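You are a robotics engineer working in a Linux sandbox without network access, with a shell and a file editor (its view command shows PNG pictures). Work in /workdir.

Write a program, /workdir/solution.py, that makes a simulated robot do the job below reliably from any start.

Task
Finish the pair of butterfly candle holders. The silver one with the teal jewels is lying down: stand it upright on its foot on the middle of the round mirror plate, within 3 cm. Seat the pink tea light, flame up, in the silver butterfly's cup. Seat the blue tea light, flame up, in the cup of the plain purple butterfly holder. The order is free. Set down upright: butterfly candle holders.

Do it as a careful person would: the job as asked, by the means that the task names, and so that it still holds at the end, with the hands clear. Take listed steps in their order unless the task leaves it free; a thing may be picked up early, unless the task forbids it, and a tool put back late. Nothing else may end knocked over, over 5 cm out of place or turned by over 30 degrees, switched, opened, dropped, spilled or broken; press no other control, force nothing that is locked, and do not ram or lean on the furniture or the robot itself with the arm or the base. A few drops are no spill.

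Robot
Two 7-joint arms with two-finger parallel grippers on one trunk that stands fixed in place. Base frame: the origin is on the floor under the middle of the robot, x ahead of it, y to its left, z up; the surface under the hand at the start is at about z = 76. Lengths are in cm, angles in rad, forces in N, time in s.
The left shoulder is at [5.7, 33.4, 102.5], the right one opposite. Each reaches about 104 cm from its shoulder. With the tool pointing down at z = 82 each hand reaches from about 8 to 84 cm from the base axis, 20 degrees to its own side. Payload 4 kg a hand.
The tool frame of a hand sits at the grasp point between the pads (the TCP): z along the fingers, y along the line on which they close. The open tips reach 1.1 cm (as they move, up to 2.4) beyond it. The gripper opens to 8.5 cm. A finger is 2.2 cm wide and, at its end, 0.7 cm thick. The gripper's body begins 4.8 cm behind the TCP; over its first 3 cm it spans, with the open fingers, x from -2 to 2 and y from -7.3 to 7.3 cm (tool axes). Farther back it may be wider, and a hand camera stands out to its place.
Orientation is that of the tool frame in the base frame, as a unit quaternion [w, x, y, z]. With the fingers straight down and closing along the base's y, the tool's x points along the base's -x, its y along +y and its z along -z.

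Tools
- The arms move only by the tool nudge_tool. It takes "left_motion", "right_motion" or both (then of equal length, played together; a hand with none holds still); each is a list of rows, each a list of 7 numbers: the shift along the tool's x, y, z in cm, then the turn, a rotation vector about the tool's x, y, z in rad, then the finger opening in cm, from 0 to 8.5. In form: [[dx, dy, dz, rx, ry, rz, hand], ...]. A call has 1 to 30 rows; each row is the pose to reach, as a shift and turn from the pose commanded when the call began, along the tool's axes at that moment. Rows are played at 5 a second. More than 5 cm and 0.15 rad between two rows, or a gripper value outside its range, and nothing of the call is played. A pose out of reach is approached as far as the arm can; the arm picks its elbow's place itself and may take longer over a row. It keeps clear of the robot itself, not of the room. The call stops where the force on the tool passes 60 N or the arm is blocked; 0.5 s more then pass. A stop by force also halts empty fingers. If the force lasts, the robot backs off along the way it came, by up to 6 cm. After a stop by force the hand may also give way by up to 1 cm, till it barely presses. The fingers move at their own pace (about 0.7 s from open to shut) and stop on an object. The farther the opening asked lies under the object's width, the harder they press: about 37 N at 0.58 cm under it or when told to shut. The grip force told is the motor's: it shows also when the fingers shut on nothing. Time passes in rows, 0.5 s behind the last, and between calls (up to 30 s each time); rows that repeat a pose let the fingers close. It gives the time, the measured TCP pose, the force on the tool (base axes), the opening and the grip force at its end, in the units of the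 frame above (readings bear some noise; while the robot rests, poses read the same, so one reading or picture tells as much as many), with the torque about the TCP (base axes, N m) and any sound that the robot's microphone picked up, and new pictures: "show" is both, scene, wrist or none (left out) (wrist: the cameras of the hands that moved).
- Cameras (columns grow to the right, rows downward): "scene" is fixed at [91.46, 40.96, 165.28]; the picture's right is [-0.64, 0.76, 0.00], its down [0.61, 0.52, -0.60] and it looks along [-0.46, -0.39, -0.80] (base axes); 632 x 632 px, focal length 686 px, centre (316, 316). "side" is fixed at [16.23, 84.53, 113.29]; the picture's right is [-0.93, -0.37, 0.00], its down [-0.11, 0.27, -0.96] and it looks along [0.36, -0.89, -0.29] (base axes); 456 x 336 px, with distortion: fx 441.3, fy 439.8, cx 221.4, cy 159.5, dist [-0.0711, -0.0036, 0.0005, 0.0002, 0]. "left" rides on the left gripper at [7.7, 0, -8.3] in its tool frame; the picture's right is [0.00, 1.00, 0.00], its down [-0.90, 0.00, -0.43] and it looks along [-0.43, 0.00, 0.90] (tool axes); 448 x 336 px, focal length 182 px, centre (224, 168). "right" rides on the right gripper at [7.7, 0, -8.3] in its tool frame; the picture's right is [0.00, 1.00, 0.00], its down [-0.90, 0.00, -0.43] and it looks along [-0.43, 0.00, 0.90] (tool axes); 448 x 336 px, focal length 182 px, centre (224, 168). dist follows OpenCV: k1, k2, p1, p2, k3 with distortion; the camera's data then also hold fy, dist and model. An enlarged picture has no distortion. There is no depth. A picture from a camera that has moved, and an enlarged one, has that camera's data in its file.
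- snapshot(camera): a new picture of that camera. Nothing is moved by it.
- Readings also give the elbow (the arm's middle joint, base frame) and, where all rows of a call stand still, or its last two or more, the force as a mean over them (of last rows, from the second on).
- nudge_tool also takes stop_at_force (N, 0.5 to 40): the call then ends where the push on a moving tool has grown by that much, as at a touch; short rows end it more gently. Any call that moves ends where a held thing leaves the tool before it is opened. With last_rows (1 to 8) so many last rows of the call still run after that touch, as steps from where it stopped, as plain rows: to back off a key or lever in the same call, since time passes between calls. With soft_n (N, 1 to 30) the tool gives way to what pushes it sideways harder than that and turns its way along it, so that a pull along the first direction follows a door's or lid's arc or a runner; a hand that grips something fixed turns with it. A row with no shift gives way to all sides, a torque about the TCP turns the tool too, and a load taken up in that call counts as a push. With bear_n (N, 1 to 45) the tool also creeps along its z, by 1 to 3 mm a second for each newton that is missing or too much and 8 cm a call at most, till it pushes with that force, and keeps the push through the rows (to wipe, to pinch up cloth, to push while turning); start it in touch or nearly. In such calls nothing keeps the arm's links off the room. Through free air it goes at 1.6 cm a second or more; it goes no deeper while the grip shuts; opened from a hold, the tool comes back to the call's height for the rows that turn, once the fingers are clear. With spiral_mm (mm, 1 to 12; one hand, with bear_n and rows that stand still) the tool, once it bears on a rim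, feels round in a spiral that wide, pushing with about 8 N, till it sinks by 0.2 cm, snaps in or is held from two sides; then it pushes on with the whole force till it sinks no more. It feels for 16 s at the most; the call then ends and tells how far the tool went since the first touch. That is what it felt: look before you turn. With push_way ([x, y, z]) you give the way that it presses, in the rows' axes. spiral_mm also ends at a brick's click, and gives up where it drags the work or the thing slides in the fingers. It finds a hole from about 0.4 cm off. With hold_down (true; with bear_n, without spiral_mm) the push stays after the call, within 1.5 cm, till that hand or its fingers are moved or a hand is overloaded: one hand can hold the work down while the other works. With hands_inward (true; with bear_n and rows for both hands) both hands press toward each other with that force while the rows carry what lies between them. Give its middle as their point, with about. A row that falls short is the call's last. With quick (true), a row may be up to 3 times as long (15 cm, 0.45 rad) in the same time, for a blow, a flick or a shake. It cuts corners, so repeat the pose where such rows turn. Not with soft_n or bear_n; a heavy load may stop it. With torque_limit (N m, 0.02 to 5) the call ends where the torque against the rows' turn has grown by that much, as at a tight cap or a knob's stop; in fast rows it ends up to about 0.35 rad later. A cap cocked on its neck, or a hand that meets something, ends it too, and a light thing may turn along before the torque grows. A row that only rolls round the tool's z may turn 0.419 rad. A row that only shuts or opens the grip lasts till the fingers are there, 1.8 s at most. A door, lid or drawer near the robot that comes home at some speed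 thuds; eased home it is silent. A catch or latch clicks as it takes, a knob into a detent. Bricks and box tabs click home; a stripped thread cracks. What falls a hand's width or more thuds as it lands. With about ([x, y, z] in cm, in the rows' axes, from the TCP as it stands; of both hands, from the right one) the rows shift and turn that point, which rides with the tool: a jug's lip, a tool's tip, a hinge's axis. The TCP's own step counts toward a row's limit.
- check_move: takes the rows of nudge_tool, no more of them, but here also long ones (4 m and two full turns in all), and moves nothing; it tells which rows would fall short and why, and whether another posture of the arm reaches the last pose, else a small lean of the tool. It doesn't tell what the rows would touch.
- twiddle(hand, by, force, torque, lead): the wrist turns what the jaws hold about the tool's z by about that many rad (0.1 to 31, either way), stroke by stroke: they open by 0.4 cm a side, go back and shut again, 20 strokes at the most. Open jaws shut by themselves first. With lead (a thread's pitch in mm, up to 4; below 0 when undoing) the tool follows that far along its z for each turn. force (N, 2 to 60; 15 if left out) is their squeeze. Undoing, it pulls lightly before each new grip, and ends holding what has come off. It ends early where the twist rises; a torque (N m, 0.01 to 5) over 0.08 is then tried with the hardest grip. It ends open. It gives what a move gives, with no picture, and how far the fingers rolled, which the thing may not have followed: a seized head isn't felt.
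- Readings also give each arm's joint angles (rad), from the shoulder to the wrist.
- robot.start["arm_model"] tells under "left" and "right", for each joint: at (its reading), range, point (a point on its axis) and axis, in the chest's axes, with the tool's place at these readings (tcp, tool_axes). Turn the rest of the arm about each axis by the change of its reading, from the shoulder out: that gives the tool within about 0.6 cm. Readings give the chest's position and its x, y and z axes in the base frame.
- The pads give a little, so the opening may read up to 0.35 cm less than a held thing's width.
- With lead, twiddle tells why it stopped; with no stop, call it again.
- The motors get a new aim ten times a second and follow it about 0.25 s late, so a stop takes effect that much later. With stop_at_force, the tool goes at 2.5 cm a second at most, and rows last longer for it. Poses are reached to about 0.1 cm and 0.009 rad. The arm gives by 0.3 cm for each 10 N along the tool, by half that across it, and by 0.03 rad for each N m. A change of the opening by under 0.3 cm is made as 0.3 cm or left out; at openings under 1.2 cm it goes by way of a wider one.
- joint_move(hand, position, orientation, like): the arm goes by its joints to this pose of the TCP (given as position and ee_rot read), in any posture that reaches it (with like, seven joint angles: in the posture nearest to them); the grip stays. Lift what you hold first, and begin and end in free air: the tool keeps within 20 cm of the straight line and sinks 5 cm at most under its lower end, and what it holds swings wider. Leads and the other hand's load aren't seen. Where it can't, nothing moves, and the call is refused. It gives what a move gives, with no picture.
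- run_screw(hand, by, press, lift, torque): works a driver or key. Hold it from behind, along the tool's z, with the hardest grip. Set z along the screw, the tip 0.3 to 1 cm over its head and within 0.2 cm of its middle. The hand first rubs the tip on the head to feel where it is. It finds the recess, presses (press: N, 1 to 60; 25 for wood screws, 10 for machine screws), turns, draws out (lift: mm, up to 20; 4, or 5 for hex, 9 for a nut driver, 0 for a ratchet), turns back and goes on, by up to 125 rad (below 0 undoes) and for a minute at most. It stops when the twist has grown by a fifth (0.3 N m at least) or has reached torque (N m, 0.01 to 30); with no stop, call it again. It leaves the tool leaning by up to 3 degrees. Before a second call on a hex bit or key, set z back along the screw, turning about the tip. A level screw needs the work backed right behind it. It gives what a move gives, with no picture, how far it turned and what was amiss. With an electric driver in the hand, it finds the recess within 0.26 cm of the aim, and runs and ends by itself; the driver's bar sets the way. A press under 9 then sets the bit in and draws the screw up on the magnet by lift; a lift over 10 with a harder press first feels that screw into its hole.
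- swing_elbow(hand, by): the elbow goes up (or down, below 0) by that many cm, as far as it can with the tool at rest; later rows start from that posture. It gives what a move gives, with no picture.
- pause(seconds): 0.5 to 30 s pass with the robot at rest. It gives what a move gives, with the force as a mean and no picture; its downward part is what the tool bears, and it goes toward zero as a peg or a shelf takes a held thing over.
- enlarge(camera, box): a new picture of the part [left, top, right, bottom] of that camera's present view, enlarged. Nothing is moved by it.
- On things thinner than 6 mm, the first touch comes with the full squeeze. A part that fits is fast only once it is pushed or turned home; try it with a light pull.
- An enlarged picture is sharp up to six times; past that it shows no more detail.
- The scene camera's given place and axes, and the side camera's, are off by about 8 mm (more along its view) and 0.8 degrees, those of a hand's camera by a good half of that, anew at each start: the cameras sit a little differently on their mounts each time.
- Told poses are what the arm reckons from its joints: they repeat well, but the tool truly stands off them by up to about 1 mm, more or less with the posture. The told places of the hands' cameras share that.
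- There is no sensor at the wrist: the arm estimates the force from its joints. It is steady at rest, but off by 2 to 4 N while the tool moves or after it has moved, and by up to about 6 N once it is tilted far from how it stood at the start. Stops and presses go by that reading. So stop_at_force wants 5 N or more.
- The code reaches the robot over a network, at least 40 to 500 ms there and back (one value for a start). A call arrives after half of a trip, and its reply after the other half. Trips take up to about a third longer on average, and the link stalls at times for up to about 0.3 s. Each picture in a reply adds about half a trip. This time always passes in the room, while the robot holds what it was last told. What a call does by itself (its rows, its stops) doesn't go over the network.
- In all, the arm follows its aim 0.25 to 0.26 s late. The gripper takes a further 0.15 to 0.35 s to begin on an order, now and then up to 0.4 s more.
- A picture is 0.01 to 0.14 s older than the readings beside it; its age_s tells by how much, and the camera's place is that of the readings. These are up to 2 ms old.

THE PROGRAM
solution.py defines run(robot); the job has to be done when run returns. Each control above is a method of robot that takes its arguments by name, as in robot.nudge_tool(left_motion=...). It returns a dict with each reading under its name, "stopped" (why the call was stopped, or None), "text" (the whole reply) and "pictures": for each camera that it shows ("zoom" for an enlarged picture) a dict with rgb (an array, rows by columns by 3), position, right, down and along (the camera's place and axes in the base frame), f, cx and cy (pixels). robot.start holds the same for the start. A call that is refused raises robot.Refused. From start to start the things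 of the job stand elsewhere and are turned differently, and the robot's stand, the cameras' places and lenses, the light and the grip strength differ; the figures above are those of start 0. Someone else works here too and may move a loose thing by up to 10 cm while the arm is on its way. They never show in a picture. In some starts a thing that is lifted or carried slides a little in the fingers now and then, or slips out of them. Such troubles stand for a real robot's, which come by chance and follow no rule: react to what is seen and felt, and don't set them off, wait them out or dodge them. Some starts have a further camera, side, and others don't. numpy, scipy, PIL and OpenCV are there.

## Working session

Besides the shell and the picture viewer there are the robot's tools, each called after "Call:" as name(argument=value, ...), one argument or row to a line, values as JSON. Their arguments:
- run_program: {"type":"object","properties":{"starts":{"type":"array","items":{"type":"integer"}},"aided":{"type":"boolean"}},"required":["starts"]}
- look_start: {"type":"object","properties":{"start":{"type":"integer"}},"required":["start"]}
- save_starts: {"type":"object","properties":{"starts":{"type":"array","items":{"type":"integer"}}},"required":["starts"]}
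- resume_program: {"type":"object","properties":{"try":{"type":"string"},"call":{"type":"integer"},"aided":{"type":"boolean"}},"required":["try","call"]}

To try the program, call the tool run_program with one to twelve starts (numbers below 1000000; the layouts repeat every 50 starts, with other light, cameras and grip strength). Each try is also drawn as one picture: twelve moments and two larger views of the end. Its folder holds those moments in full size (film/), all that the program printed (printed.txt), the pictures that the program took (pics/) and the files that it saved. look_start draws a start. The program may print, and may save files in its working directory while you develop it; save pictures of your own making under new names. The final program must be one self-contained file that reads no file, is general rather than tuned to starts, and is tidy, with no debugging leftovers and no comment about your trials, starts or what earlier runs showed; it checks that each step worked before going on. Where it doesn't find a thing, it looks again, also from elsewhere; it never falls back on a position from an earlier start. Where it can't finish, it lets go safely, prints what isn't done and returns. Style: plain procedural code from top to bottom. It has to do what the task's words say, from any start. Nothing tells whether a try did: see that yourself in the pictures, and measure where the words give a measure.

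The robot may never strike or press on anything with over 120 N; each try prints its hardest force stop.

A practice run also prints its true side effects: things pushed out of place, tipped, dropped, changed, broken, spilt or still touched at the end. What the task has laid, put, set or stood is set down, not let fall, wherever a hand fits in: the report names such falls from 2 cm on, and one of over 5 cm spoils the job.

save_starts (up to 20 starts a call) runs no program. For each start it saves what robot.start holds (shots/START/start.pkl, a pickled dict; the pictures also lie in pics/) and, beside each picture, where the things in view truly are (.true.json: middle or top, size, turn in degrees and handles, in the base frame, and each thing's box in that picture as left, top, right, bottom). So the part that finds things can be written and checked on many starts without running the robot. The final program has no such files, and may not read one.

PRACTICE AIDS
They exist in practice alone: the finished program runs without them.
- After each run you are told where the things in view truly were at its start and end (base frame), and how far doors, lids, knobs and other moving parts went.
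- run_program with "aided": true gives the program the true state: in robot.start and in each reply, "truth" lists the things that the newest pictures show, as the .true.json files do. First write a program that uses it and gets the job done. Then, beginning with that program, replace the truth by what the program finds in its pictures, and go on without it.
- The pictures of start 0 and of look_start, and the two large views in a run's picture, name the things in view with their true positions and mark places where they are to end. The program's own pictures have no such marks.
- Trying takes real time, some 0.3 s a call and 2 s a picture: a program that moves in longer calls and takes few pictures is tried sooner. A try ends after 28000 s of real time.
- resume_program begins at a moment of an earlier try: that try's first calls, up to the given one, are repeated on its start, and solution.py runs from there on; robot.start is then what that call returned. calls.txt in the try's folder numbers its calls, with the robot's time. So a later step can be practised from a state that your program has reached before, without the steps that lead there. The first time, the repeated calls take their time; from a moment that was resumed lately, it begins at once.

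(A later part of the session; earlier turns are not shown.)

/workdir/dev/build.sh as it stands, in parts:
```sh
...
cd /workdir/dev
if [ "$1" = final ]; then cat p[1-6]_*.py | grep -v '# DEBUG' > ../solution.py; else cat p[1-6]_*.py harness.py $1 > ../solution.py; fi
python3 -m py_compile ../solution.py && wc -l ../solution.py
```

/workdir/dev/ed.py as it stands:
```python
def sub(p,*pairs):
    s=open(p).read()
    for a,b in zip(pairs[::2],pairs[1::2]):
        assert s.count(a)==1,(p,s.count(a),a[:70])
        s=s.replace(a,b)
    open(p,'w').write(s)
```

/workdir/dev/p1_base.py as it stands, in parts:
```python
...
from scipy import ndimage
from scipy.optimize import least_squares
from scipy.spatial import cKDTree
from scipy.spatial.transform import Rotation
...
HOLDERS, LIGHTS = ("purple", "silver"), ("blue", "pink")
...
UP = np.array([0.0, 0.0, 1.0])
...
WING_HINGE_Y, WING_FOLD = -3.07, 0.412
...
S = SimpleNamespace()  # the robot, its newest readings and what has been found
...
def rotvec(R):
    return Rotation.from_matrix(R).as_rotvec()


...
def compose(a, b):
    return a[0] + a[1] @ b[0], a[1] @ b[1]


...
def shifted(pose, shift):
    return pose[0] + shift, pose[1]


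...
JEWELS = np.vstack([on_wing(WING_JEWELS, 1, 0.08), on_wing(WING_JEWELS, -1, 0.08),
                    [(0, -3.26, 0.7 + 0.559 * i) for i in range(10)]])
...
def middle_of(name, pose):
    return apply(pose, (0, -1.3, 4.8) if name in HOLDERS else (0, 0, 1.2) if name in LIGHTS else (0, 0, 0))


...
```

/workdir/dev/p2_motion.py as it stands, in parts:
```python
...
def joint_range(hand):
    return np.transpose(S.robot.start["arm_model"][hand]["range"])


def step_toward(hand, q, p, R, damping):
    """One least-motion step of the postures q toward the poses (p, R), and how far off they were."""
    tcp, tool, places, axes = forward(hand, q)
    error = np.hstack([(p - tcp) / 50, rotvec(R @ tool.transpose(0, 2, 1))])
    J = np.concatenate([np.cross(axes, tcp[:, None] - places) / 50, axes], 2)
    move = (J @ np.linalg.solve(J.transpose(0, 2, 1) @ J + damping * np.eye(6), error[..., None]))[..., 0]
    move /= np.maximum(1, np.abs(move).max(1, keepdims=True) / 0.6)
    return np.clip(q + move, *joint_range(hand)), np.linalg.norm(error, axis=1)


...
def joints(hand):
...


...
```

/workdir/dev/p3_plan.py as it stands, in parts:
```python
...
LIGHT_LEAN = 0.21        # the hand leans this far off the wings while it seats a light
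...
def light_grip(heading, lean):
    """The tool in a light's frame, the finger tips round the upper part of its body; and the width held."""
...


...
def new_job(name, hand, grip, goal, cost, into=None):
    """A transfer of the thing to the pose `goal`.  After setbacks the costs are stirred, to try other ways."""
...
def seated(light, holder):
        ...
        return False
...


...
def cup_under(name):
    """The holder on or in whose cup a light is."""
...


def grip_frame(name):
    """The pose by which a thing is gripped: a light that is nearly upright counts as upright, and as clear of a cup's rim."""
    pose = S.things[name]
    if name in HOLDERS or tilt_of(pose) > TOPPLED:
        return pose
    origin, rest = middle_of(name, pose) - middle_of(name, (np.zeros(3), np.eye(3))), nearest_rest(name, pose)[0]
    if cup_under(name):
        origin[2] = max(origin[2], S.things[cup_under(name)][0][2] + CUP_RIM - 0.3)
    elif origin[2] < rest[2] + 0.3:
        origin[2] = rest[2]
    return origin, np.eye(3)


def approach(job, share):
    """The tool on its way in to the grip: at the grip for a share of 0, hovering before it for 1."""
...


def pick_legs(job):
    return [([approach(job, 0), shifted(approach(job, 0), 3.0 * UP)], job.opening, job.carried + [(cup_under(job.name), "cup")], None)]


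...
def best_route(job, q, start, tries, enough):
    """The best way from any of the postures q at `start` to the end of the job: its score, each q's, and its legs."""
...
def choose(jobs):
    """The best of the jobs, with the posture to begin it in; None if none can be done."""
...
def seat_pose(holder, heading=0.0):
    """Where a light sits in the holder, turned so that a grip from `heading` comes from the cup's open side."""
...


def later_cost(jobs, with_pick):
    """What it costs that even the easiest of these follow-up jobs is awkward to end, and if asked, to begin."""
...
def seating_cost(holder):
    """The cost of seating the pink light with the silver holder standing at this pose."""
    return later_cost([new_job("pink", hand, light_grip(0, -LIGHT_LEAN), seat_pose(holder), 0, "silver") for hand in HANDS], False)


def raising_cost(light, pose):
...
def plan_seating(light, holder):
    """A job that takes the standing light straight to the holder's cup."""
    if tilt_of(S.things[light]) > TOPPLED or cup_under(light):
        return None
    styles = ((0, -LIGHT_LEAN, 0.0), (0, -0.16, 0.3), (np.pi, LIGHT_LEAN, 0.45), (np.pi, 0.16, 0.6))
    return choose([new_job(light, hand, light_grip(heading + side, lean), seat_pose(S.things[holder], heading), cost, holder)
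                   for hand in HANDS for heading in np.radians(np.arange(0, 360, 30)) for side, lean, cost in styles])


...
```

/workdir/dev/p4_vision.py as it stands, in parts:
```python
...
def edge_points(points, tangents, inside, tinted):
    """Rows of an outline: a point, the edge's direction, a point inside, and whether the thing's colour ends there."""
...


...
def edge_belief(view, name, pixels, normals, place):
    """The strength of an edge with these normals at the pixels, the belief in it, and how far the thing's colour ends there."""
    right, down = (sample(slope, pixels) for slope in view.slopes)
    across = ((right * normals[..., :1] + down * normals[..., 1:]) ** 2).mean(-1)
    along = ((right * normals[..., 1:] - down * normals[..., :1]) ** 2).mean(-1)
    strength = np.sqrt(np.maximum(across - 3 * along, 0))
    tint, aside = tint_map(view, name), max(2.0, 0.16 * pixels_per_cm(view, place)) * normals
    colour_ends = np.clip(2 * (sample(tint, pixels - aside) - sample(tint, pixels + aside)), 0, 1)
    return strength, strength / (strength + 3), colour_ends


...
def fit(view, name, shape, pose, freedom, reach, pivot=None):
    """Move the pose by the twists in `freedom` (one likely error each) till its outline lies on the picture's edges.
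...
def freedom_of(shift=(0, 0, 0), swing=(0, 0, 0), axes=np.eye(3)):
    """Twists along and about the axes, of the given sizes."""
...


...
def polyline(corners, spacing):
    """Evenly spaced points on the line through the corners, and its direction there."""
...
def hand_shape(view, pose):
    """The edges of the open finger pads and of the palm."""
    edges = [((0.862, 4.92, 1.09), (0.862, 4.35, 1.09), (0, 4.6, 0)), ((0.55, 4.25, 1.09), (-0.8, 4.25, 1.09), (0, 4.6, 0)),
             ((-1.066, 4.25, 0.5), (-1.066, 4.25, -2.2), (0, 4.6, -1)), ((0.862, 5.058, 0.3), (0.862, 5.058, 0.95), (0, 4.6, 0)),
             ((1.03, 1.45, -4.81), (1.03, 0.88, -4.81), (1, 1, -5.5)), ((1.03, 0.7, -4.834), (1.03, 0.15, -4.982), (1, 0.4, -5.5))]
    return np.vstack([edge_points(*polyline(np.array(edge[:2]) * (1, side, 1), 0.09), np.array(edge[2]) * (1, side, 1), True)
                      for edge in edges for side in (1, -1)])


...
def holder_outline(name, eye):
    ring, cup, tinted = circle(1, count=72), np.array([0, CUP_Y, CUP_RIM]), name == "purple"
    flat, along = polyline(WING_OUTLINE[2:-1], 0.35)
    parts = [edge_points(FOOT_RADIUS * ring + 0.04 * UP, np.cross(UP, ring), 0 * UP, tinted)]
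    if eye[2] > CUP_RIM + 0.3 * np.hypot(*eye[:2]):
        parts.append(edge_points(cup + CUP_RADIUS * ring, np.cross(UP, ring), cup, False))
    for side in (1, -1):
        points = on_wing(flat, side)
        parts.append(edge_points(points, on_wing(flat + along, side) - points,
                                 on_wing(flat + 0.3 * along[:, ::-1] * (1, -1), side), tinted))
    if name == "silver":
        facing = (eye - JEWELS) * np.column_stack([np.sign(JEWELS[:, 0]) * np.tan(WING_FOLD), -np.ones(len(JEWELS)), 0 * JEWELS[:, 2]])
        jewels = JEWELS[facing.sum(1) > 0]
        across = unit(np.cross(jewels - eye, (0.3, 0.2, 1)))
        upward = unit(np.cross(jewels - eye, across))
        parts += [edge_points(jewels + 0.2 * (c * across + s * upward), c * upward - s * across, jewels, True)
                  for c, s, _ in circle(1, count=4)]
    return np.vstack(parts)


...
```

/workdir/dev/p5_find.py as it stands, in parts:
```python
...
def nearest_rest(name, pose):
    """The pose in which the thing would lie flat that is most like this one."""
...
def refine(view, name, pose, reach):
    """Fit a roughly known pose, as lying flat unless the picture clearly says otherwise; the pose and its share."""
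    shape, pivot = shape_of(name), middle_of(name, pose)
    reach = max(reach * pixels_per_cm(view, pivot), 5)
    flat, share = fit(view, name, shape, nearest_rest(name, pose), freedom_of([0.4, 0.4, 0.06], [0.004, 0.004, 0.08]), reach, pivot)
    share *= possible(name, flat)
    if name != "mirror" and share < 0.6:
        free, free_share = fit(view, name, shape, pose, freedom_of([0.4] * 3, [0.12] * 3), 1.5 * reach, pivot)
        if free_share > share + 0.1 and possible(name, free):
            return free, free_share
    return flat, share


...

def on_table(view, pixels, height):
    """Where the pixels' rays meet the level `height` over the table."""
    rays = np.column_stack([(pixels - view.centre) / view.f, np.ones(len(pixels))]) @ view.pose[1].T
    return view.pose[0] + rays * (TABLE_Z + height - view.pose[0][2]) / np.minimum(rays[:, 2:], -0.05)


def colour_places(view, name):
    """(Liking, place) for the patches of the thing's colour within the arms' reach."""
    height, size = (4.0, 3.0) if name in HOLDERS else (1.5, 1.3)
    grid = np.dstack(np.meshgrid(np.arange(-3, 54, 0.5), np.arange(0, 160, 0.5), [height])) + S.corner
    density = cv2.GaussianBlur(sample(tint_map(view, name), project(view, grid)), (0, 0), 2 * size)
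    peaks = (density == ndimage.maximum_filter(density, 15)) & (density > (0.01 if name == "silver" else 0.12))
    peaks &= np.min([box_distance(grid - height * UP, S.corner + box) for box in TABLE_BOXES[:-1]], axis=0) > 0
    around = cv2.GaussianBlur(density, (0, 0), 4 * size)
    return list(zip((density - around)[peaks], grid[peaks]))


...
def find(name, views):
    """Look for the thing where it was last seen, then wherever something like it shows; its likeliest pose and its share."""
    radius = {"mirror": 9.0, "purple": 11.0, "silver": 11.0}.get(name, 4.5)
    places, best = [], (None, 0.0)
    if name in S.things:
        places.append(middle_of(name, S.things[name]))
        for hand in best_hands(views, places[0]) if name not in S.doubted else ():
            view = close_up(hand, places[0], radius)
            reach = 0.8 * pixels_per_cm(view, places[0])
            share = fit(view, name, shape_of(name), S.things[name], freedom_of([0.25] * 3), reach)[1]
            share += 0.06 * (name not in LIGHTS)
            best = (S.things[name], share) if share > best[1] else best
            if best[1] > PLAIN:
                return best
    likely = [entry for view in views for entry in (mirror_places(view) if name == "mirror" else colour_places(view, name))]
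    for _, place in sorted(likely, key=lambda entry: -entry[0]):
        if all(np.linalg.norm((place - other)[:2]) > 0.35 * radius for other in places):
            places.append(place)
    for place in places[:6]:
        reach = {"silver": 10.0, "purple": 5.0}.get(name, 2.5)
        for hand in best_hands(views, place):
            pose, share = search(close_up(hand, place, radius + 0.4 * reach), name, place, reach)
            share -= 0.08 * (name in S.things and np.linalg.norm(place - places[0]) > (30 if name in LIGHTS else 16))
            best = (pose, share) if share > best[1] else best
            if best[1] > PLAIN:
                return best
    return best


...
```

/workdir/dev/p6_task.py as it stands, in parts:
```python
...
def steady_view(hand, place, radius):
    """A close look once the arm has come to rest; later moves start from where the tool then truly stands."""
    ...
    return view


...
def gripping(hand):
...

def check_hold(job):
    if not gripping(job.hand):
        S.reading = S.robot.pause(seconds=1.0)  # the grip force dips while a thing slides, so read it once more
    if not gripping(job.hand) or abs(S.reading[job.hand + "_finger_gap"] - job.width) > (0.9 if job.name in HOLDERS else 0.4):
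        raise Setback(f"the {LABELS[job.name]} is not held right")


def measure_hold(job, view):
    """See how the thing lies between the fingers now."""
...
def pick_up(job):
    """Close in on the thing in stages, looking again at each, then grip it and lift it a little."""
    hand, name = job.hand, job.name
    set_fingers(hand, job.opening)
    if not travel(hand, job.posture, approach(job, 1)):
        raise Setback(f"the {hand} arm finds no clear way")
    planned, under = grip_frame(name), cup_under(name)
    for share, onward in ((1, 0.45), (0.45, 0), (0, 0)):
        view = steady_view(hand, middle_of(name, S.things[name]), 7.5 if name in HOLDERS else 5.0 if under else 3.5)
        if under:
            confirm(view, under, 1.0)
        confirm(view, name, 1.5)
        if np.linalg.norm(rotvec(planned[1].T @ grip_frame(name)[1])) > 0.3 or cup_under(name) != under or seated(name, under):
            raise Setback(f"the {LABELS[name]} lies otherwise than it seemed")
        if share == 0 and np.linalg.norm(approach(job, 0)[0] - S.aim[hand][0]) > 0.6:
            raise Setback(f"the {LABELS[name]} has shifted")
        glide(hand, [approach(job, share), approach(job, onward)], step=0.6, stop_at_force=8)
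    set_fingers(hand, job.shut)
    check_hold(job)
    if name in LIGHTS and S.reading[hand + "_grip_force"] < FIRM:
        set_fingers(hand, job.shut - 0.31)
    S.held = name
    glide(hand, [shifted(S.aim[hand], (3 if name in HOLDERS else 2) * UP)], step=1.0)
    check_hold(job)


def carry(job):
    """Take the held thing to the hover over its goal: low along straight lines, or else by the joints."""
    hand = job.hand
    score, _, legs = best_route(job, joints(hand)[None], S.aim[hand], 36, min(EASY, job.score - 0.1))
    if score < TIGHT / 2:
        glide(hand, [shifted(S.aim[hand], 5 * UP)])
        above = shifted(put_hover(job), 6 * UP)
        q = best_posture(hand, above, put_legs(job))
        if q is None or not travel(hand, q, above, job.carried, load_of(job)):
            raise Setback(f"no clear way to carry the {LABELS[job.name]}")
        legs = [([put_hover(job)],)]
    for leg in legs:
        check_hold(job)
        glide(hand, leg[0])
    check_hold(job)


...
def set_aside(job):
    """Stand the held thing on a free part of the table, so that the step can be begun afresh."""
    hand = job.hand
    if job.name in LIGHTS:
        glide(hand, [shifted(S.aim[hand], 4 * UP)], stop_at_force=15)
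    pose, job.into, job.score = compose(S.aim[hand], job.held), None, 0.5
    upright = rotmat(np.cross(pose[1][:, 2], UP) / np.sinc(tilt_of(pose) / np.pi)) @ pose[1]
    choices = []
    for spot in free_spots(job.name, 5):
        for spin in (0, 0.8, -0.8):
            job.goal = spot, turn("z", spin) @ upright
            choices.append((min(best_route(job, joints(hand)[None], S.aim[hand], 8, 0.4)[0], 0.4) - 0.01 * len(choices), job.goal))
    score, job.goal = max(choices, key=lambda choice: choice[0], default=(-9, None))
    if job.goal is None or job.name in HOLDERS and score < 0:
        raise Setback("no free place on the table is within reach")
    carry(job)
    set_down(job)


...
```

```bash
cd /workdir/dev; cat > ed2.py <<'E'
from ed import sub
sub('p1_base.py','from scipy.optimize import least_squares\n','')
sub('p2_motion.py',
'''    move = (J @ np.linalg.solve(J.transpose(0, 2, 1) @ J + damping * np.eye(6), error[..., None]))[..., 0]
    move /= np.maximum(1, np.abs(move).max(1, keepdims=True) / 0.6)
    return np.clip(q + move, *joint_range(hand)), np.linalg.norm(error, axis=1)
''','''    change = (J @ np.linalg.solve(J.transpose(0, 2, 1) @ J + damping * np.eye(6), error[..., None]))[..., 0]
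    change /= np.maximum(1, np.abs(change).max(1, keepdims=True) / 0.6)
    return np.clip(q + change, *joint_range(hand)), np.linalg.norm(error, axis=1)
''')
sub('p3_plan.py',
'''"""The pose by which a thing is gripped: a light that is nearly upright counts as upright, and as clear of a cup's rim."""''',
'''"""The pose by which a thing is gripped: a nearly upright light counts as upright, and as clear of a cup's rim."""''',
'''    return [([approach(job, 0), shifted(approach(job, 0), 3.0 * UP)], job.opening, job.carried + [(cup_under(job.name), "cup")], None)]
''','''    pick, ignore = approach(job, 0), job.carried + [(cup_under(job.name), "cup")]
    return [([pick, shifted(pick, 3.0 * UP)], job.opening, ignore, None)]
''',
'''    return later_cost([new_job("pink", hand, light_grip(0, -LIGHT_LEAN), seat_pose(holder), 0, "silver") for hand in HANDS], False)
''','''    return later_cost([new_job("pink", hand, light_grip(0, -LIGHT_LEAN), seat_pose(holder), 0, "silver")
                       for hand in HANDS], False)
''',
'''    return choose([new_job(light, hand, light_grip(heading + side, lean), seat_pose(S.things[holder], heading), cost, holder)
                   for hand in HANDS for heading in np.radians(np.arange(0, 360, 30)) for side, lean, cost in styles])
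''','''    seats = [(heading, seat_pose(S.things[holder], heading)) for heading in np.radians(np.arange(0, 360, 30))]
    return choose([new_job(light, hand, light_grip(heading + side, lean), goal, cost, holder)
                   for hand in HANDS for heading, goal in seats for side, lean, cost in styles])
''')
sub('p4_vision.py',
'''"""The strength of an edge with these normals at the pixels, the belief in it, and how far the thing's colour ends there."""''',
'''"""An edge with these normals at the pixels: its strength, the belief in it, and how far the thing's colour ends."""''',
'''    edges = [((0.862, 4.92, 1.09), (0.862, 4.35, 1.09), (0, 4.6, 0)), ((0.55, 4.25, 1.09), (-0.8, 4.25, 1.09), (0, 4.6, 0)),
             ((-1.066, 4.25, 0.5), (-1.066, 4.25, -2.2), (0, 4.6, -1)), ((0.862, 5.058, 0.3), (0.862, 5.058, 0.95), (0, 4.6, 0)),
             ((1.03, 1.45, -4.81), (1.03, 0.88, -4.81), (1, 1, -5.5)), ((1.03, 0.7, -4.834), (1.03, 0.15, -4.982), (1, 0.4, -5.5))]
    return np.vstack([edge_points(*polyline(np.array(edge[:2]) * (1, side, 1), 0.09), np.array(edge[2]) * (1, side, 1), True)
                      for edge in edges for side in (1, -1)])
''','''    edges = np.array([((0.862, 4.92, 1.09), (0.862, 4.35, 1.09), (0, 4.6, 0)),  # two ends and a point inside
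                      ((0.55, 4.25, 1.09), (-0.8, 4.25, 1.09), (0, 4.6, 0)),
                      ((-1.066, 4.25, 0.5), (-1.066, 4.25, -2.2), (0, 4.6, -1)),
                      ((0.862, 5.058, 0.3), (0.862, 5.058, 0.95), (0, 4.6, 0)),
                      ((1.03, 1.45, -4.81), (1.03, 0.88, -4.81), (1, 1, -5.5)),
                      ((1.03, 0.7, -4.834), (1.03, 0.15, -4.982), (1, 0.4, -5.5))])
    return np.vstack([edge_points(*polyline(edge[:2] * (1, side, 1), 0.09), edge[2] * (1, side, 1), True)
                      for edge in edges for side in (1, -1)])
''',
'''        facing = (eye - JEWELS) * np.column_stack([np.sign(JEWELS[:, 0]) * np.tan(WING_FOLD), -np.ones(len(JEWELS)), 0 * JEWELS[:, 2]])
        jewels = JEWELS[facing.sum(1) > 0]
''','''        sight = eye - JEWELS
        jewels = JEWELS[sight[:, 0] * np.sign(JEWELS[:, 0]) * np.tan(WING_FOLD) > sight[:, 1]]
''')
s=open('p5_find.py').read(); i=s.index('def on_table('); j=s.index('def colour_places'); open('p5_find.py','w').write(s[:i]+s[j:])
sub('p5_find.py',
'''    flat, share = fit(view, name, shape, nearest_rest(name, pose), freedom_of([0.4, 0.4, 0.06], [0.004, 0.004, 0.08]), reach, pivot)
''','''    sliding = freedom_of([0.4, 0.4, 0.06], [0.004, 0.004, 0.08])
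    flat, share = fit(view, name, shape, nearest_rest(name, pose), sliding, reach, pivot)
''',
'''"""Look for the thing where it was last seen, then wherever something like it shows; its likeliest pose and its share."""''',
'''"""Look for the thing where it was last seen, then wherever something like it shows; its pose and its share."""''')
sub('p6_task.py',
'''    if not gripping(job.hand) or abs(S.reading[job.hand + "_finger_gap"] - job.width) > (0.9 if job.name in HOLDERS else 0.4):
''','''    leeway = 0.9 if job.name in HOLDERS else 0.4
    if not gripping(job.hand) or abs(S.reading[job.hand + "_finger_gap"] - job.width) > leeway:
''',
'''        if np.linalg.norm(rotvec(planned[1].T @ grip_frame(name)[1])) > 0.3 or cup_under(name) != under or seated(name, under):
''','''        turned = np.linalg.norm(rotvec(planned[1].T @ grip_frame(name)[1]))
        if turned > 0.3 or cup_under(name) != under or seated(name, under):
''',
'''    hand = job.hand
    measure_hold(job, steady_view(hand, middle_of(job.name, compose(S.aim[hand], job.held)), 9.0 if job.name in HOLDERS else 3.2))
''','''    hand = job.hand
    place = middle_of(job.name, compose(S.aim[hand], job.held))
    measure_hold(job, steady_view(hand, place, 9.0 if job.name in HOLDERS else 3.2))
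''',
'''            choices.append((min(best_route(job, joints(hand)[None], S.aim[hand], 8, 0.4)[0], 0.4) - 0.01 * len(choices), job.goal))
''','''            score = best_route(job, joints(hand)[None], S.aim[hand], 8, 0.4)[0]
            choices.append((min(score, 0.4) - 0.01 * len(choices), job.goal))
''')
import glob
for k,f in enumerate(sorted(glob.glob('p[1-6]_*.py'))):
    s=open(f).read().strip('\n')+'\n'
    open(f,'w').write(('\n\n' if k else '')+s)
E
python3 ed2.py && ./build.sh final && python3 tidy.py && cp ../solution.py safe_v2.py
```

```text
1550 ../solution.py
unused top: ['run']
hand_shape unused {'pose', 'view'}
S {}
job {'hand': {'Load'}, 'grip': {'Load'}, 'name': {'Load'}, 'opening': {'Load'}, 'shut': {'Load'}, 'release': {'Load'}, 'carried': {'Load'}, 'cost': {'Load'}, 'width': {'Load'}}
long lines []
['            print("Could not set it aside:", setback)', '            print("Setback:", setback)', '        print(f"Not done: the {LABELS[name]} is not in its place.")', '        print("Done: the silver holder stands on the mirror and both tea lights are seated.")']
triple blanks 0
```

Call:
run_program(
  starts=[1100,2201,3302,4403,5504,6605],
)

```text
start 1100: the program ran to its end; ended at 250 s after 151 calls; force stops 0; side effects: none; picture: runs/031_start1100/film.png
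truly, at the start (base frame, cm): jewelled butterfly candle holder middle [77.9, 10.3, 77.8], turned 154.0 degrees; mirror candle plate top [54.2, -11.4, 76.3], turned 101.0 degrees; pink battery tea light middle [42.7, -3.3, 77.8], turned 115.0 degrees; tea light cup top [80.1, 14.7, 79.0], turned 154.0 degrees; blue battery tea light middle [47.4, 38.6, 77.8], turned -178.0 degrees; plain holder cup top [50.6, -26.5, 76.4], turned 0.0 degrees; mirror candle plate middle [54.2, -11.4, 76.1], turned 101.0 degrees; plain butterfly candle holder middle [50.5, -27.3, 81.4], turned -8.0 degrees; tweezers leg middle [72.0, 28.3, 76.4], turned to -0.0 degrees (shut 0.0, open 4.0); tweezers middle [72.7, 27.9, 76.5], turned 7.0 degrees; three-stone rhinestone strip middle [72.2, 21.2, 76.1], turned 121.0 degrees; hot glue stick middle [71.9, -29.0, 87.3], turned 10.0 degrees; three-stone rhinestone strip middle [70.5, 15.2, 76.1], turned -144.0 degrees; three-stone rhinestone strip middle [72.6, 21.6, 76.1], turned 105.0 degrees; glue gun switch middle [73.9, -28.6, 89.3], slid to 0.0 (shut 0.0, open 0.7); three-stone rhinestone strip middle [72.5, 19.8, 76.1], turned 112.0 degrees
truly, at the end (base frame, cm): jewelled butterfly candle holder middle [54.1, -11.3, 81.7], turned -165.0 degrees; mirror candle plate top [54.2, -11.4, 76.3], turned 101.0 degrees; pink battery tea light middle [54.3, -12.2, 78.5], turned -110.0 degrees; tea light cup top [54.3, -12.1, 76.7], turned -165.0 degrees; blue battery tea light middle [50.7, -26.4, 78.2], turned -86.0 degrees; plain holder cup top [50.6, -26.5, 76.4], turned 0.0 degrees; lamp arm middle [87.9, -36.1, 117.2], turned to 0.0 degrees (shut -60.0, open 60.0); glue gun switch middle [73.9, -28.6, 89.3], slid to 0.0 (shut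 0.0, open 0.7); hot glue stick middle [71.9, -29.0, 87.3], turned 10.0 degrees; plain butterfly candle holder middle [50.5, -27.3, 81.4], turned -8.0 degrees
truly, parts that move: tweezers leg turns from 0 (shut) to 4 (open) degrees: -0 at the start, -0 to -0 on the way, -0 at the end; glue gun switch slides from 0 (shut) to 7 (open) mm: 0 at the start, 0 to 0 on the way, 0 at the end; glue gun trigger slides from 0 (shut) to 8 (open) mm: -0 at the start, -0 to -0 on the way, -0 at the end; lamp arm turns from -60 (shut) to 60 (open) degrees: 0 at the start, 0 to 0 on the way, 0 at the end
Done: the silver holder stands on the mirror and both tea lights are seated.

start 2201: the program ran to its end; ended at 384 s after 194 calls; force stops 0; side effects: none; picture: runs/031_start2201/film.png
truly, at the start (base frame, cm): jewelled butterfly candle holder middle [72.9, 10.3, 77.8], turned 154.0 degrees; mirror candle plate top [44.9, 5.3, 76.3], turned -23.0 degrees; pink battery tea light middle [49.6, 20.4, 77.8], turned 63.0 degrees; tea light cup top [75.1, 14.7, 79.0], turned 154.0 degrees; blue battery tea light middle [54.5, 41.8, 77.8], turned -49.0 degrees; plain holder cup top [55.2, -34.7, 76.4], turned -91.0 degrees; hot glue stick middle [66.9, -29.0, 87.3], turned 10.0 degrees; glue gun switch middle [68.9, -28.6, 89.3], slid to 0.0 (shut 0.0, open 0.7); mirror candle plate middle [44.9, 5.3, 76.1], turned -23.0 degrees; plain butterfly candle holder middle [54.4, -34.6, 81.4], turned -99.0 degrees; tweezers middle [67.7, 27.9, 76.5], turned 7.0 degrees; tweezers leg middle [67.0, 28.4, 76.4], turned to -0.0 degrees (shut 0.0, open 4.0); hot glue stick middle [66.7, -12.3, 76.5], turned 123.0 degrees; hot glue stick middle [67.7, -11.6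, 76.5], turned 128.0 degrees; seven-stone rhinestone strip middle [64.0, 39.2, 76.1], turned -86.0 degrees; wax gem picker middle [69.0, 31.5, 76.3], turned -4.0 degrees
truly, at the end (base frame, cm): jewelled butterfly candle holder middle [44.8, 5.6, 81.7], turned -1.0 degrees; mirror candle plate top [44.9, 5.3, 76.3], turned -23.0 degrees; pink battery tea light middle [44.7, 6.3, 78.5], turned 144.0 degrees; tea light cup top [44.8, 6.4, 76.7], turned -1.0 degrees; blue battery tea light middle [55.2, -34.7, 78.2], turned -66.0 degrees; plain holder cup top [55.2, -34.7, 76.4], turned -91.0 degrees; lamp arm middle [82.9, -36.1, 117.2], turned to 0.0 degrees (shut -60.0, open 60.0); glue gun switch middle [68.9, -28.6, 89.3], slid to 0.0 (shut 0.0, open 0.7); hot glue stick middle [66.9, -29.0, 87.3], turned 10.0 degrees; glue gun trigger middle [70.8, -28.3, 83.8], slid to -0.0 (shut 0.0, open 0.8); cordless glue gun middle [72.7, -27.9, 82.5], turned 10.0 degrees; plain butterfly candle holder middle [54.4, -34.6, 81.4], turned -99.0 degrees
truly, parts that move: glue gun switch slides from 0 (shut) to 7 (open) mm: 0 at the start, 0 to 0 on the way, 0 at the end; tweezers leg turns from 0 (shut) to 4 (open) degrees: -0 at the start, -0 to -0 on the way, -0 at the end; lamp arm turns from -60 (shut) to 60 (open) degrees: 0 at the start, 0 to 0 on the way, 0 at the end; glue gun trigger slides from 0 (shut) to 8 (open) mm: -0 at the start, -0 to -0 on the way, -0 at the end
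Done: the silver holder stands on the mirror and both tea lights are seated.

start 3302: the program ran to its end; ended at 363 s after 173 calls; force stops 0; side effects: none; picture: runs/031_start3302/film.png
truly, at the start (base frame, cm): jewelled butterfly candle holder middle [77.9, 5.3, 77.8], turned 154.0 degrees; mirror candle plate top [47.3, -11.4, 76.3], turned -156.0 degrees; pink battery tea light middle [55.7, 25.2, 77.8], turned 83.0 degrees; tea light cup top [80.1, 9.7, 79.0], turned 154.0 degrees; blue battery tea light middle [49.1, 28.0, 77.8], turned 53.0 degrees; plain holder cup top [50.6, -46.3, 76.4], turned 150.0 degrees; mirror candle plate middle [47.3, -11.4, 76.1], turned -156.0 degrees; hot glue stick middle [71.9, -34.0, 87.3], turned 10.0 degrees; glue gun switch middle [73.9, -33.6, 89.3], slid to 0.0 (shut 0.0, open 0.7); plain butterfly candle holder middle [51.1, -45.7, 81.4], turned 142.0 degrees; glue gun trigger middle [75.8, -33.3, 83.8], slid to -0.0 (shut 0.0, open 0.8); hot glue stick middle [71.7, -17.3, 76.5], turned 123.0 degrees; cordless glue gun middle [77.6, -33.0, 82.5], turned 10.0 degrees; hot glue stick middle [72.7, -16.6, 76.5], turned 128.0 degrees; tweezers leg middle [72.0, 23.3, 76.4], turned to -0.0 degrees (shut 0.0, open 4.0); tweezers middle [72.7, 22.9, 76.5], turned 7.0 degrees
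truly, at the end (base frame, cm): jewelled butterfly candle holder middle [47.1, -11.3, 81.7], turned -165.0 degrees; mirror candle plate top [47.3, -11.4, 76.3], turned -156.0 degrees; pink battery tea light middle [47.3, -12.2, 78.5], turned 6.0 degrees; tea light cup top [47.3, -12.1, 76.7], turned -165.0 degrees; blue battery tea light middle [50.5, -46.4, 78.2], turned 84.0 degrees; plain holder cup top [50.6, -46.3, 76.4], turned 150.0 degrees; lamp arm middle [87.9, -41.1, 117.2], turned to 0.0 degrees (shut -60.0, open 60.0); glue gun switch middle [73.9, -33.6, 89.3], slid to 0.0 (shut 0.0, open 0.7); hot glue stick middle [71.9, -34.0, 87.3], turned 10.0 degrees
truly, parts that move: glue gun switch slides from 0 (shut) to 7 (open) mm: 0 at the start, 0 to 0 on the way, 0 at the end; glue gun trigger slides from 0 (shut) to 8 (open) mm: -0 at the start, -0 to -0 on the way, -0 at the end; tweezers leg turns from 0 (shut) to 4 (open) degrees: -0 at the start, -0 to -0 on the way, -0 at the end; lamp arm turns from -60 (shut) to 60 (open) degrees: 0 at the start, 0 to 0 on the way, 0 at the end
Setback: the silver holder is not where it was
Done: the silver holder stands on the mirror and both tea lights are seated.

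start 4403: the program ran to its end; ended at 453 s after 230 calls; force stops 0; side effects: none; picture: runs/031_start4403/film.png
truly, at the start (base frame, cm): jewelled butterfly candle holder middle [77.9, 10.3, 77.8], turned 154.0 degrees; mirror candle plate top [53.3, 12.6, 76.3], turned 159.0 degrees; pink battery tea light middle [44.4, 36.2, 77.8], turned -86.0 degrees; tea light cup top [80.1, 14.7, 79.0], turned 154.0 degrees; blue battery tea light middle [47.6, 42.2, 77.8], turned -94.0 degrees; plain holder cup top [52.4, -35.4, 76.4], turned 151.0 degrees; mirror candle plate middle [53.3, 12.6, 76.1], turned 159.0 degrees; seven-stone rhinestone strip middle [69.0, 39.1, 76.1], turned -86.0 degrees; seven-stone rhinestone strip middle [71.0, 39.3, 76.1], turned -86.0 degrees; hot glue stick middle [71.7, -12.3, 76.5], turned 123.0 degrees; seven-stone rhinestone strip middle [73.0, 39.4, 76.1], turned -86.0 degrees; hot glue stick middle [72.7, -11.6, 76.5], turned 128.0 degrees; tweezers leg middle [72.0, 28.3, 76.4], turned to -0.0 degrees (shut 0.0, open 4.0); tweezers middle [72.7, 27.9, 76.5], turned 7.0 degrees; wax gem picker middle [74.0, 31.5, 76.3], turned -4.0 degrees; spare rhinestone sheet middle [74.0, 39.5, 76.0], turned -86.0 degrees
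truly, at the end (base frame, cm): jewelled butterfly candle holder middle [53.3, 12.8, 81.7], turned -119.0 degrees; mirror candle plate top [53.3, 12.6, 76.3], turned 159.0 degrees; pink battery tea light middle [54.1, 12.4, 78.5], turned -147.0 degrees; tea light cup top [54.0, 12.4, 76.7], turned -119.0 degrees; blue battery tea light middle [52.5, -35.3, 78.2], turned -56.0 degrees; plain holder cup top [52.4, -35.3, 76.4], turned 151.0 degrees; lamp arm middle [87.9, -36.1, 117.2], turned to 0.0 degrees (shut -60.0, open 60.0); hot glue stick middle [71.9, -29.0, 87.3], turned 10.0 degrees; plain butterfly candle holder middle [52.9, -34.7, 81.4], turned 143.0 degrees
truly, parts that move: tweezers leg turns from 0 (shut) to 4 (open) degrees: -0 at the start, -0 to -0 on the way, -0 at the end; lamp arm turns from -60 (shut) to 60 (open) degrees: 0 at the start, 0 to 0 on the way, 0 at the end; glue gun trigger slides from 0 (shut) to 8 (open) mm: -0 at the start, -0 to -0 on the way, -0 at the end
Setback: the right arm stopped: stopped in row 11 (right hand): the held thing left the tool; the commanded pose is now the measured one
Done: the silver holder stands on the mirror and both tea lights are seated.

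start 5504: the program ran to its end; ended at 418 s after 189 calls; force stops 0; side effects: none; picture: runs/031_start5504/film.png
truly, at the start (base frame, cm): jewelled butterfly candle holder middle [77.9, 0.3, 77.8], turned 154.0 degrees; mirror candle plate top [48.8, -15.2, 76.3], turned 153.0 degrees; pink battery tea light middle [52.5, 0.8, 77.8], turned 73.0 degrees; tea light cup top [80.1, 4.7, 79.0], turned 154.0 degrees; blue battery tea light middle [47.2, 39.2, 77.8], turned 169.0 degrees; plain holder cup top [46.3, -41.4, 76.4], turned -171.0 degrees; plain butterfly candle holder middle [46.3, -40.6, 81.4], turned -179.0 degrees; mirror candle plate middle [48.8, -15.2, 76.1], turned 153.0 degrees; hot glue stick middle [71.9, -39.0, 87.3], turned 10.0 degrees; glue gun switch middle [73.9, -38.6, 89.3], slid to 0.0 (shut 0.0, open 0.7); hot glue stick middle [71.7, -22.3, 76.5], turned 123.0 degrees; glue gun trigger middle [75.8, -38.3, 83.8], slid to -0.0 (shut 0.0, open 0.8); hot glue stick middle [72.7, -21.6, 76.5], turned 128.0 degrees; cordless glue gun middle [77.7, -37.9, 82.5], turned 10.0 degrees; silicone glue mat middle [76.7, -34.4, 76.1], turned -88.0 degrees; tweezers leg middle [72.0, 18.4, 76.4], turned to -0.0 degrees (shut 0.0, open 4.0)
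truly, at the end (base frame, cm): jewelled butterfly candle holder middle [49.0, -15.1, 81.7], turned -165.0 degrees; mirror candle plate top [48.8, -15.2, 76.3], turned 153.0 degrees; pink battery tea light middle [49.2, -15.7, 78.5], turned 116.0 degrees; tea light cup top [49.2, -15.8, 76.7], turned -165.0 degrees; blue battery tea light middle [46.3, -41.4, 78.2], turned 80.0 degrees; plain holder cup top [46.3, -41.4, 76.4], turned -171.0 degrees; lamp arm middle [87.9, -46.1, 117.2], turned to 0.0 degrees (shut -60.0, open 60.0); hot glue stick middle [71.9, -39.0, 87.3], turned 10.0 degrees
truly, parts that move: glue gun switch slides from 0 (shut) to 7 (open) mm: 0 at the start, 0 to 0 on the way, 0 at the end; glue gun trigger slides from 0 (shut) to 8 (open) mm: -0 at the start, -0 to -0 on the way, -0 at the end; tweezers leg turns from 0 (shut) to 4 (open) degrees: -0 at the start, -0 to -0 on the way, -0 at the end; lamp arm turns from -60 (shut) to 60 (open) degrees: 0 at the start, 0 to 0 on the way, 0 at the end
Done: the silver holder stands on the mirror and both tea lights are seated.

start 6605: the program ran to its end; ended at 406 s after 218 calls; force stops 0; side effects: none; picture: runs/031_start6605/film.png
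truly, at the start (base frame, cm): jewelled butterfly candle holder middle [72.9, 0.3, 77.8], turned 154.0 degrees; mirror candle plate top [47.5, -14.0, 76.3], turned 99.0 degrees; pink battery tea light middle [40.8, 13.9, 77.8], turned -8.0 degrees; tea light cup top [75.1, 4.7, 79.0], turned 154.0 degrees; blue battery tea light middle [49.3, 40.2, 77.8], turned -154.0 degrees; plain holder cup top [43.4, -33.1, 76.4], turned -120.0 degrees; tweezers leg middle [67.0, 18.3, 76.4], turned to -0.0 degrees (shut 0.0, open 4.0); tweezers middle [67.7, 17.9, 76.5], turned 7.0 degrees; seven-stone rhinestone strip middle [64.0, 29.1, 76.1], turned -86.0 degrees; wax gem picker middle [69.0, 21.5, 76.3], turned -4.0 degrees; seven-stone rhinestone strip middle [66.0, 29.3, 76.1], turned -86.0 degrees; seven-stone rhinestone strip middle [68.0, 29.4, 76.1], turned -86.0 degrees; mirror candle plate middle [47.5, -14.0, 76.1], turned 99.0 degrees; spare rhinestone sheet middle [69.0, 29.5, 76.0], turned -86.0 degrees; four-stone rhinestone strip middle [70.7, 9.2, 76.1], turned 104.0 degrees; seven-stone rhinestone strip middle [70.0, 29.6, 76.1], turned -86.0 degrees
truly, at the end (base frame, cm): jewelled butterfly candle holder middle [47.6, -13.9, 81.7], turned -165.0 degrees; mirror candle plate top [47.5, -14.0, 76.3], turned 99.0 degrees; pink battery tea light middle [47.8, -14.6, 78.5], turned -86.0 degrees; tea light cup top [47.8, -14.6, 76.7], turned -165.0 degrees; blue battery tea light middle [43.5, -33.2, 78.2], turned -95.0 degrees; plain holder cup top [43.4, -33.1, 76.4], turned -120.0 degrees; lamp arm middle [82.9, -46.1, 117.2], turned to 0.0 degrees (shut -60.0, open 60.0); glue gun switch middle [68.9, -38.6, 89.3], slid to 0.0 (shut 0.0, open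 0.7); hot glue stick middle [66.9, -39.0, 87.3], turned 10.0 degrees; glue gun trigger middle [70.8, -38.3, 83.8], slid to -0.0 (shut 0.0, open 0.8)
truly, parts that move: tweezers leg turns from 0 (shut) to 4 (open) degrees: -0 at the start, -0 to -0 on the way, -0 at the end; glue gun switch slides from 0 (shut) to 7 (open) mm: 0 at the start, 0 to 0 on the way, 0 at the end; lamp arm turns from -60 (shut) to 60 (open) degrees: 0 at the start, 0 to 0 on the way, 0 at the end; glue gun trigger slides from 0 (shut) to 8 (open) mm: -0 at the start, -0 to -0 on the way, -0 at the end
Setback: the left arm stopped: stopped in row 19 (left hand): the held thing left the tool; the commanded pose is now the measured one
Setback: the pink tea light is not where it was
Done: the silver holder stands on the mirror and both tea lights are seated.
```

View /workdir/runs/031_start4403/film.png

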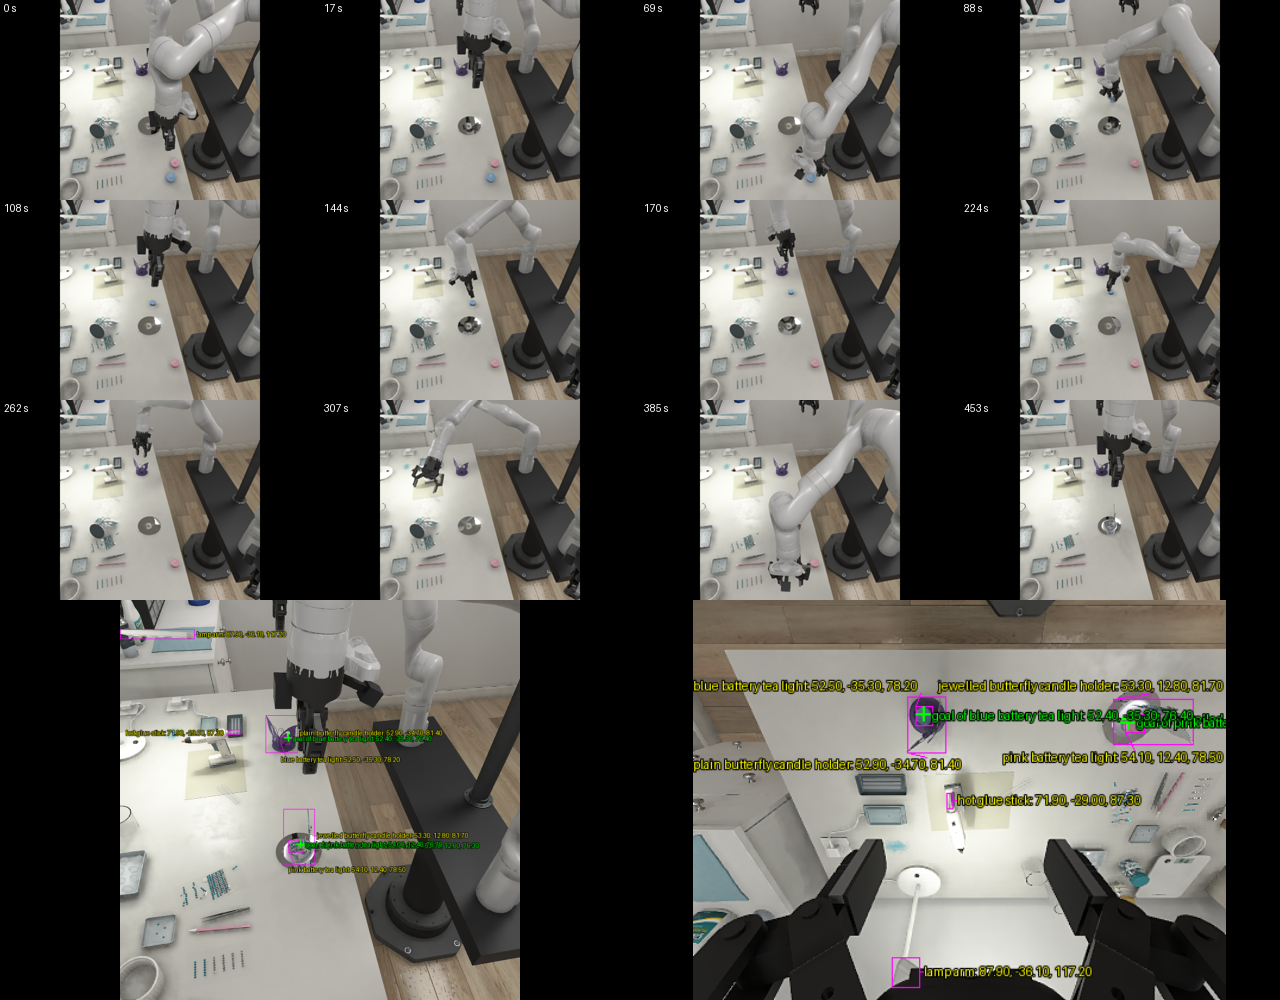

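```bash
cd /workdir/runs; ls 031_start4403 031_start4403/film; ls 031_start4403/pics | head -5; ls 031_start4403/pics | wc -l; grep -n -B6 -A3 "left the tool" 031_start4403/calls.txt 031_start6605/calls.txt | cut -c1-220; head -5 031_start4403/calls.txt | cut -c1-200
```

```text
031_start4403:
calls.txt
film
film.png
pics
printed.txt
solution.py

031_start4403/film:
00_0s.png
01_17s.png
02_69s.png
03_88s.png
04_108s.png
05_144s.png
06_170s.png
07_224s.png
08_262s.png
09_307s.png
10_385s.png
11_453s.png
000_left.json
000_left.png
000_right.json
000_right.png
000_scene.json
148
1 3.5 s joint_move
2 5.1 s joint_move
3 7.2 s joint_move
4 9.0 s joint_move
5 10.3 s pause
```

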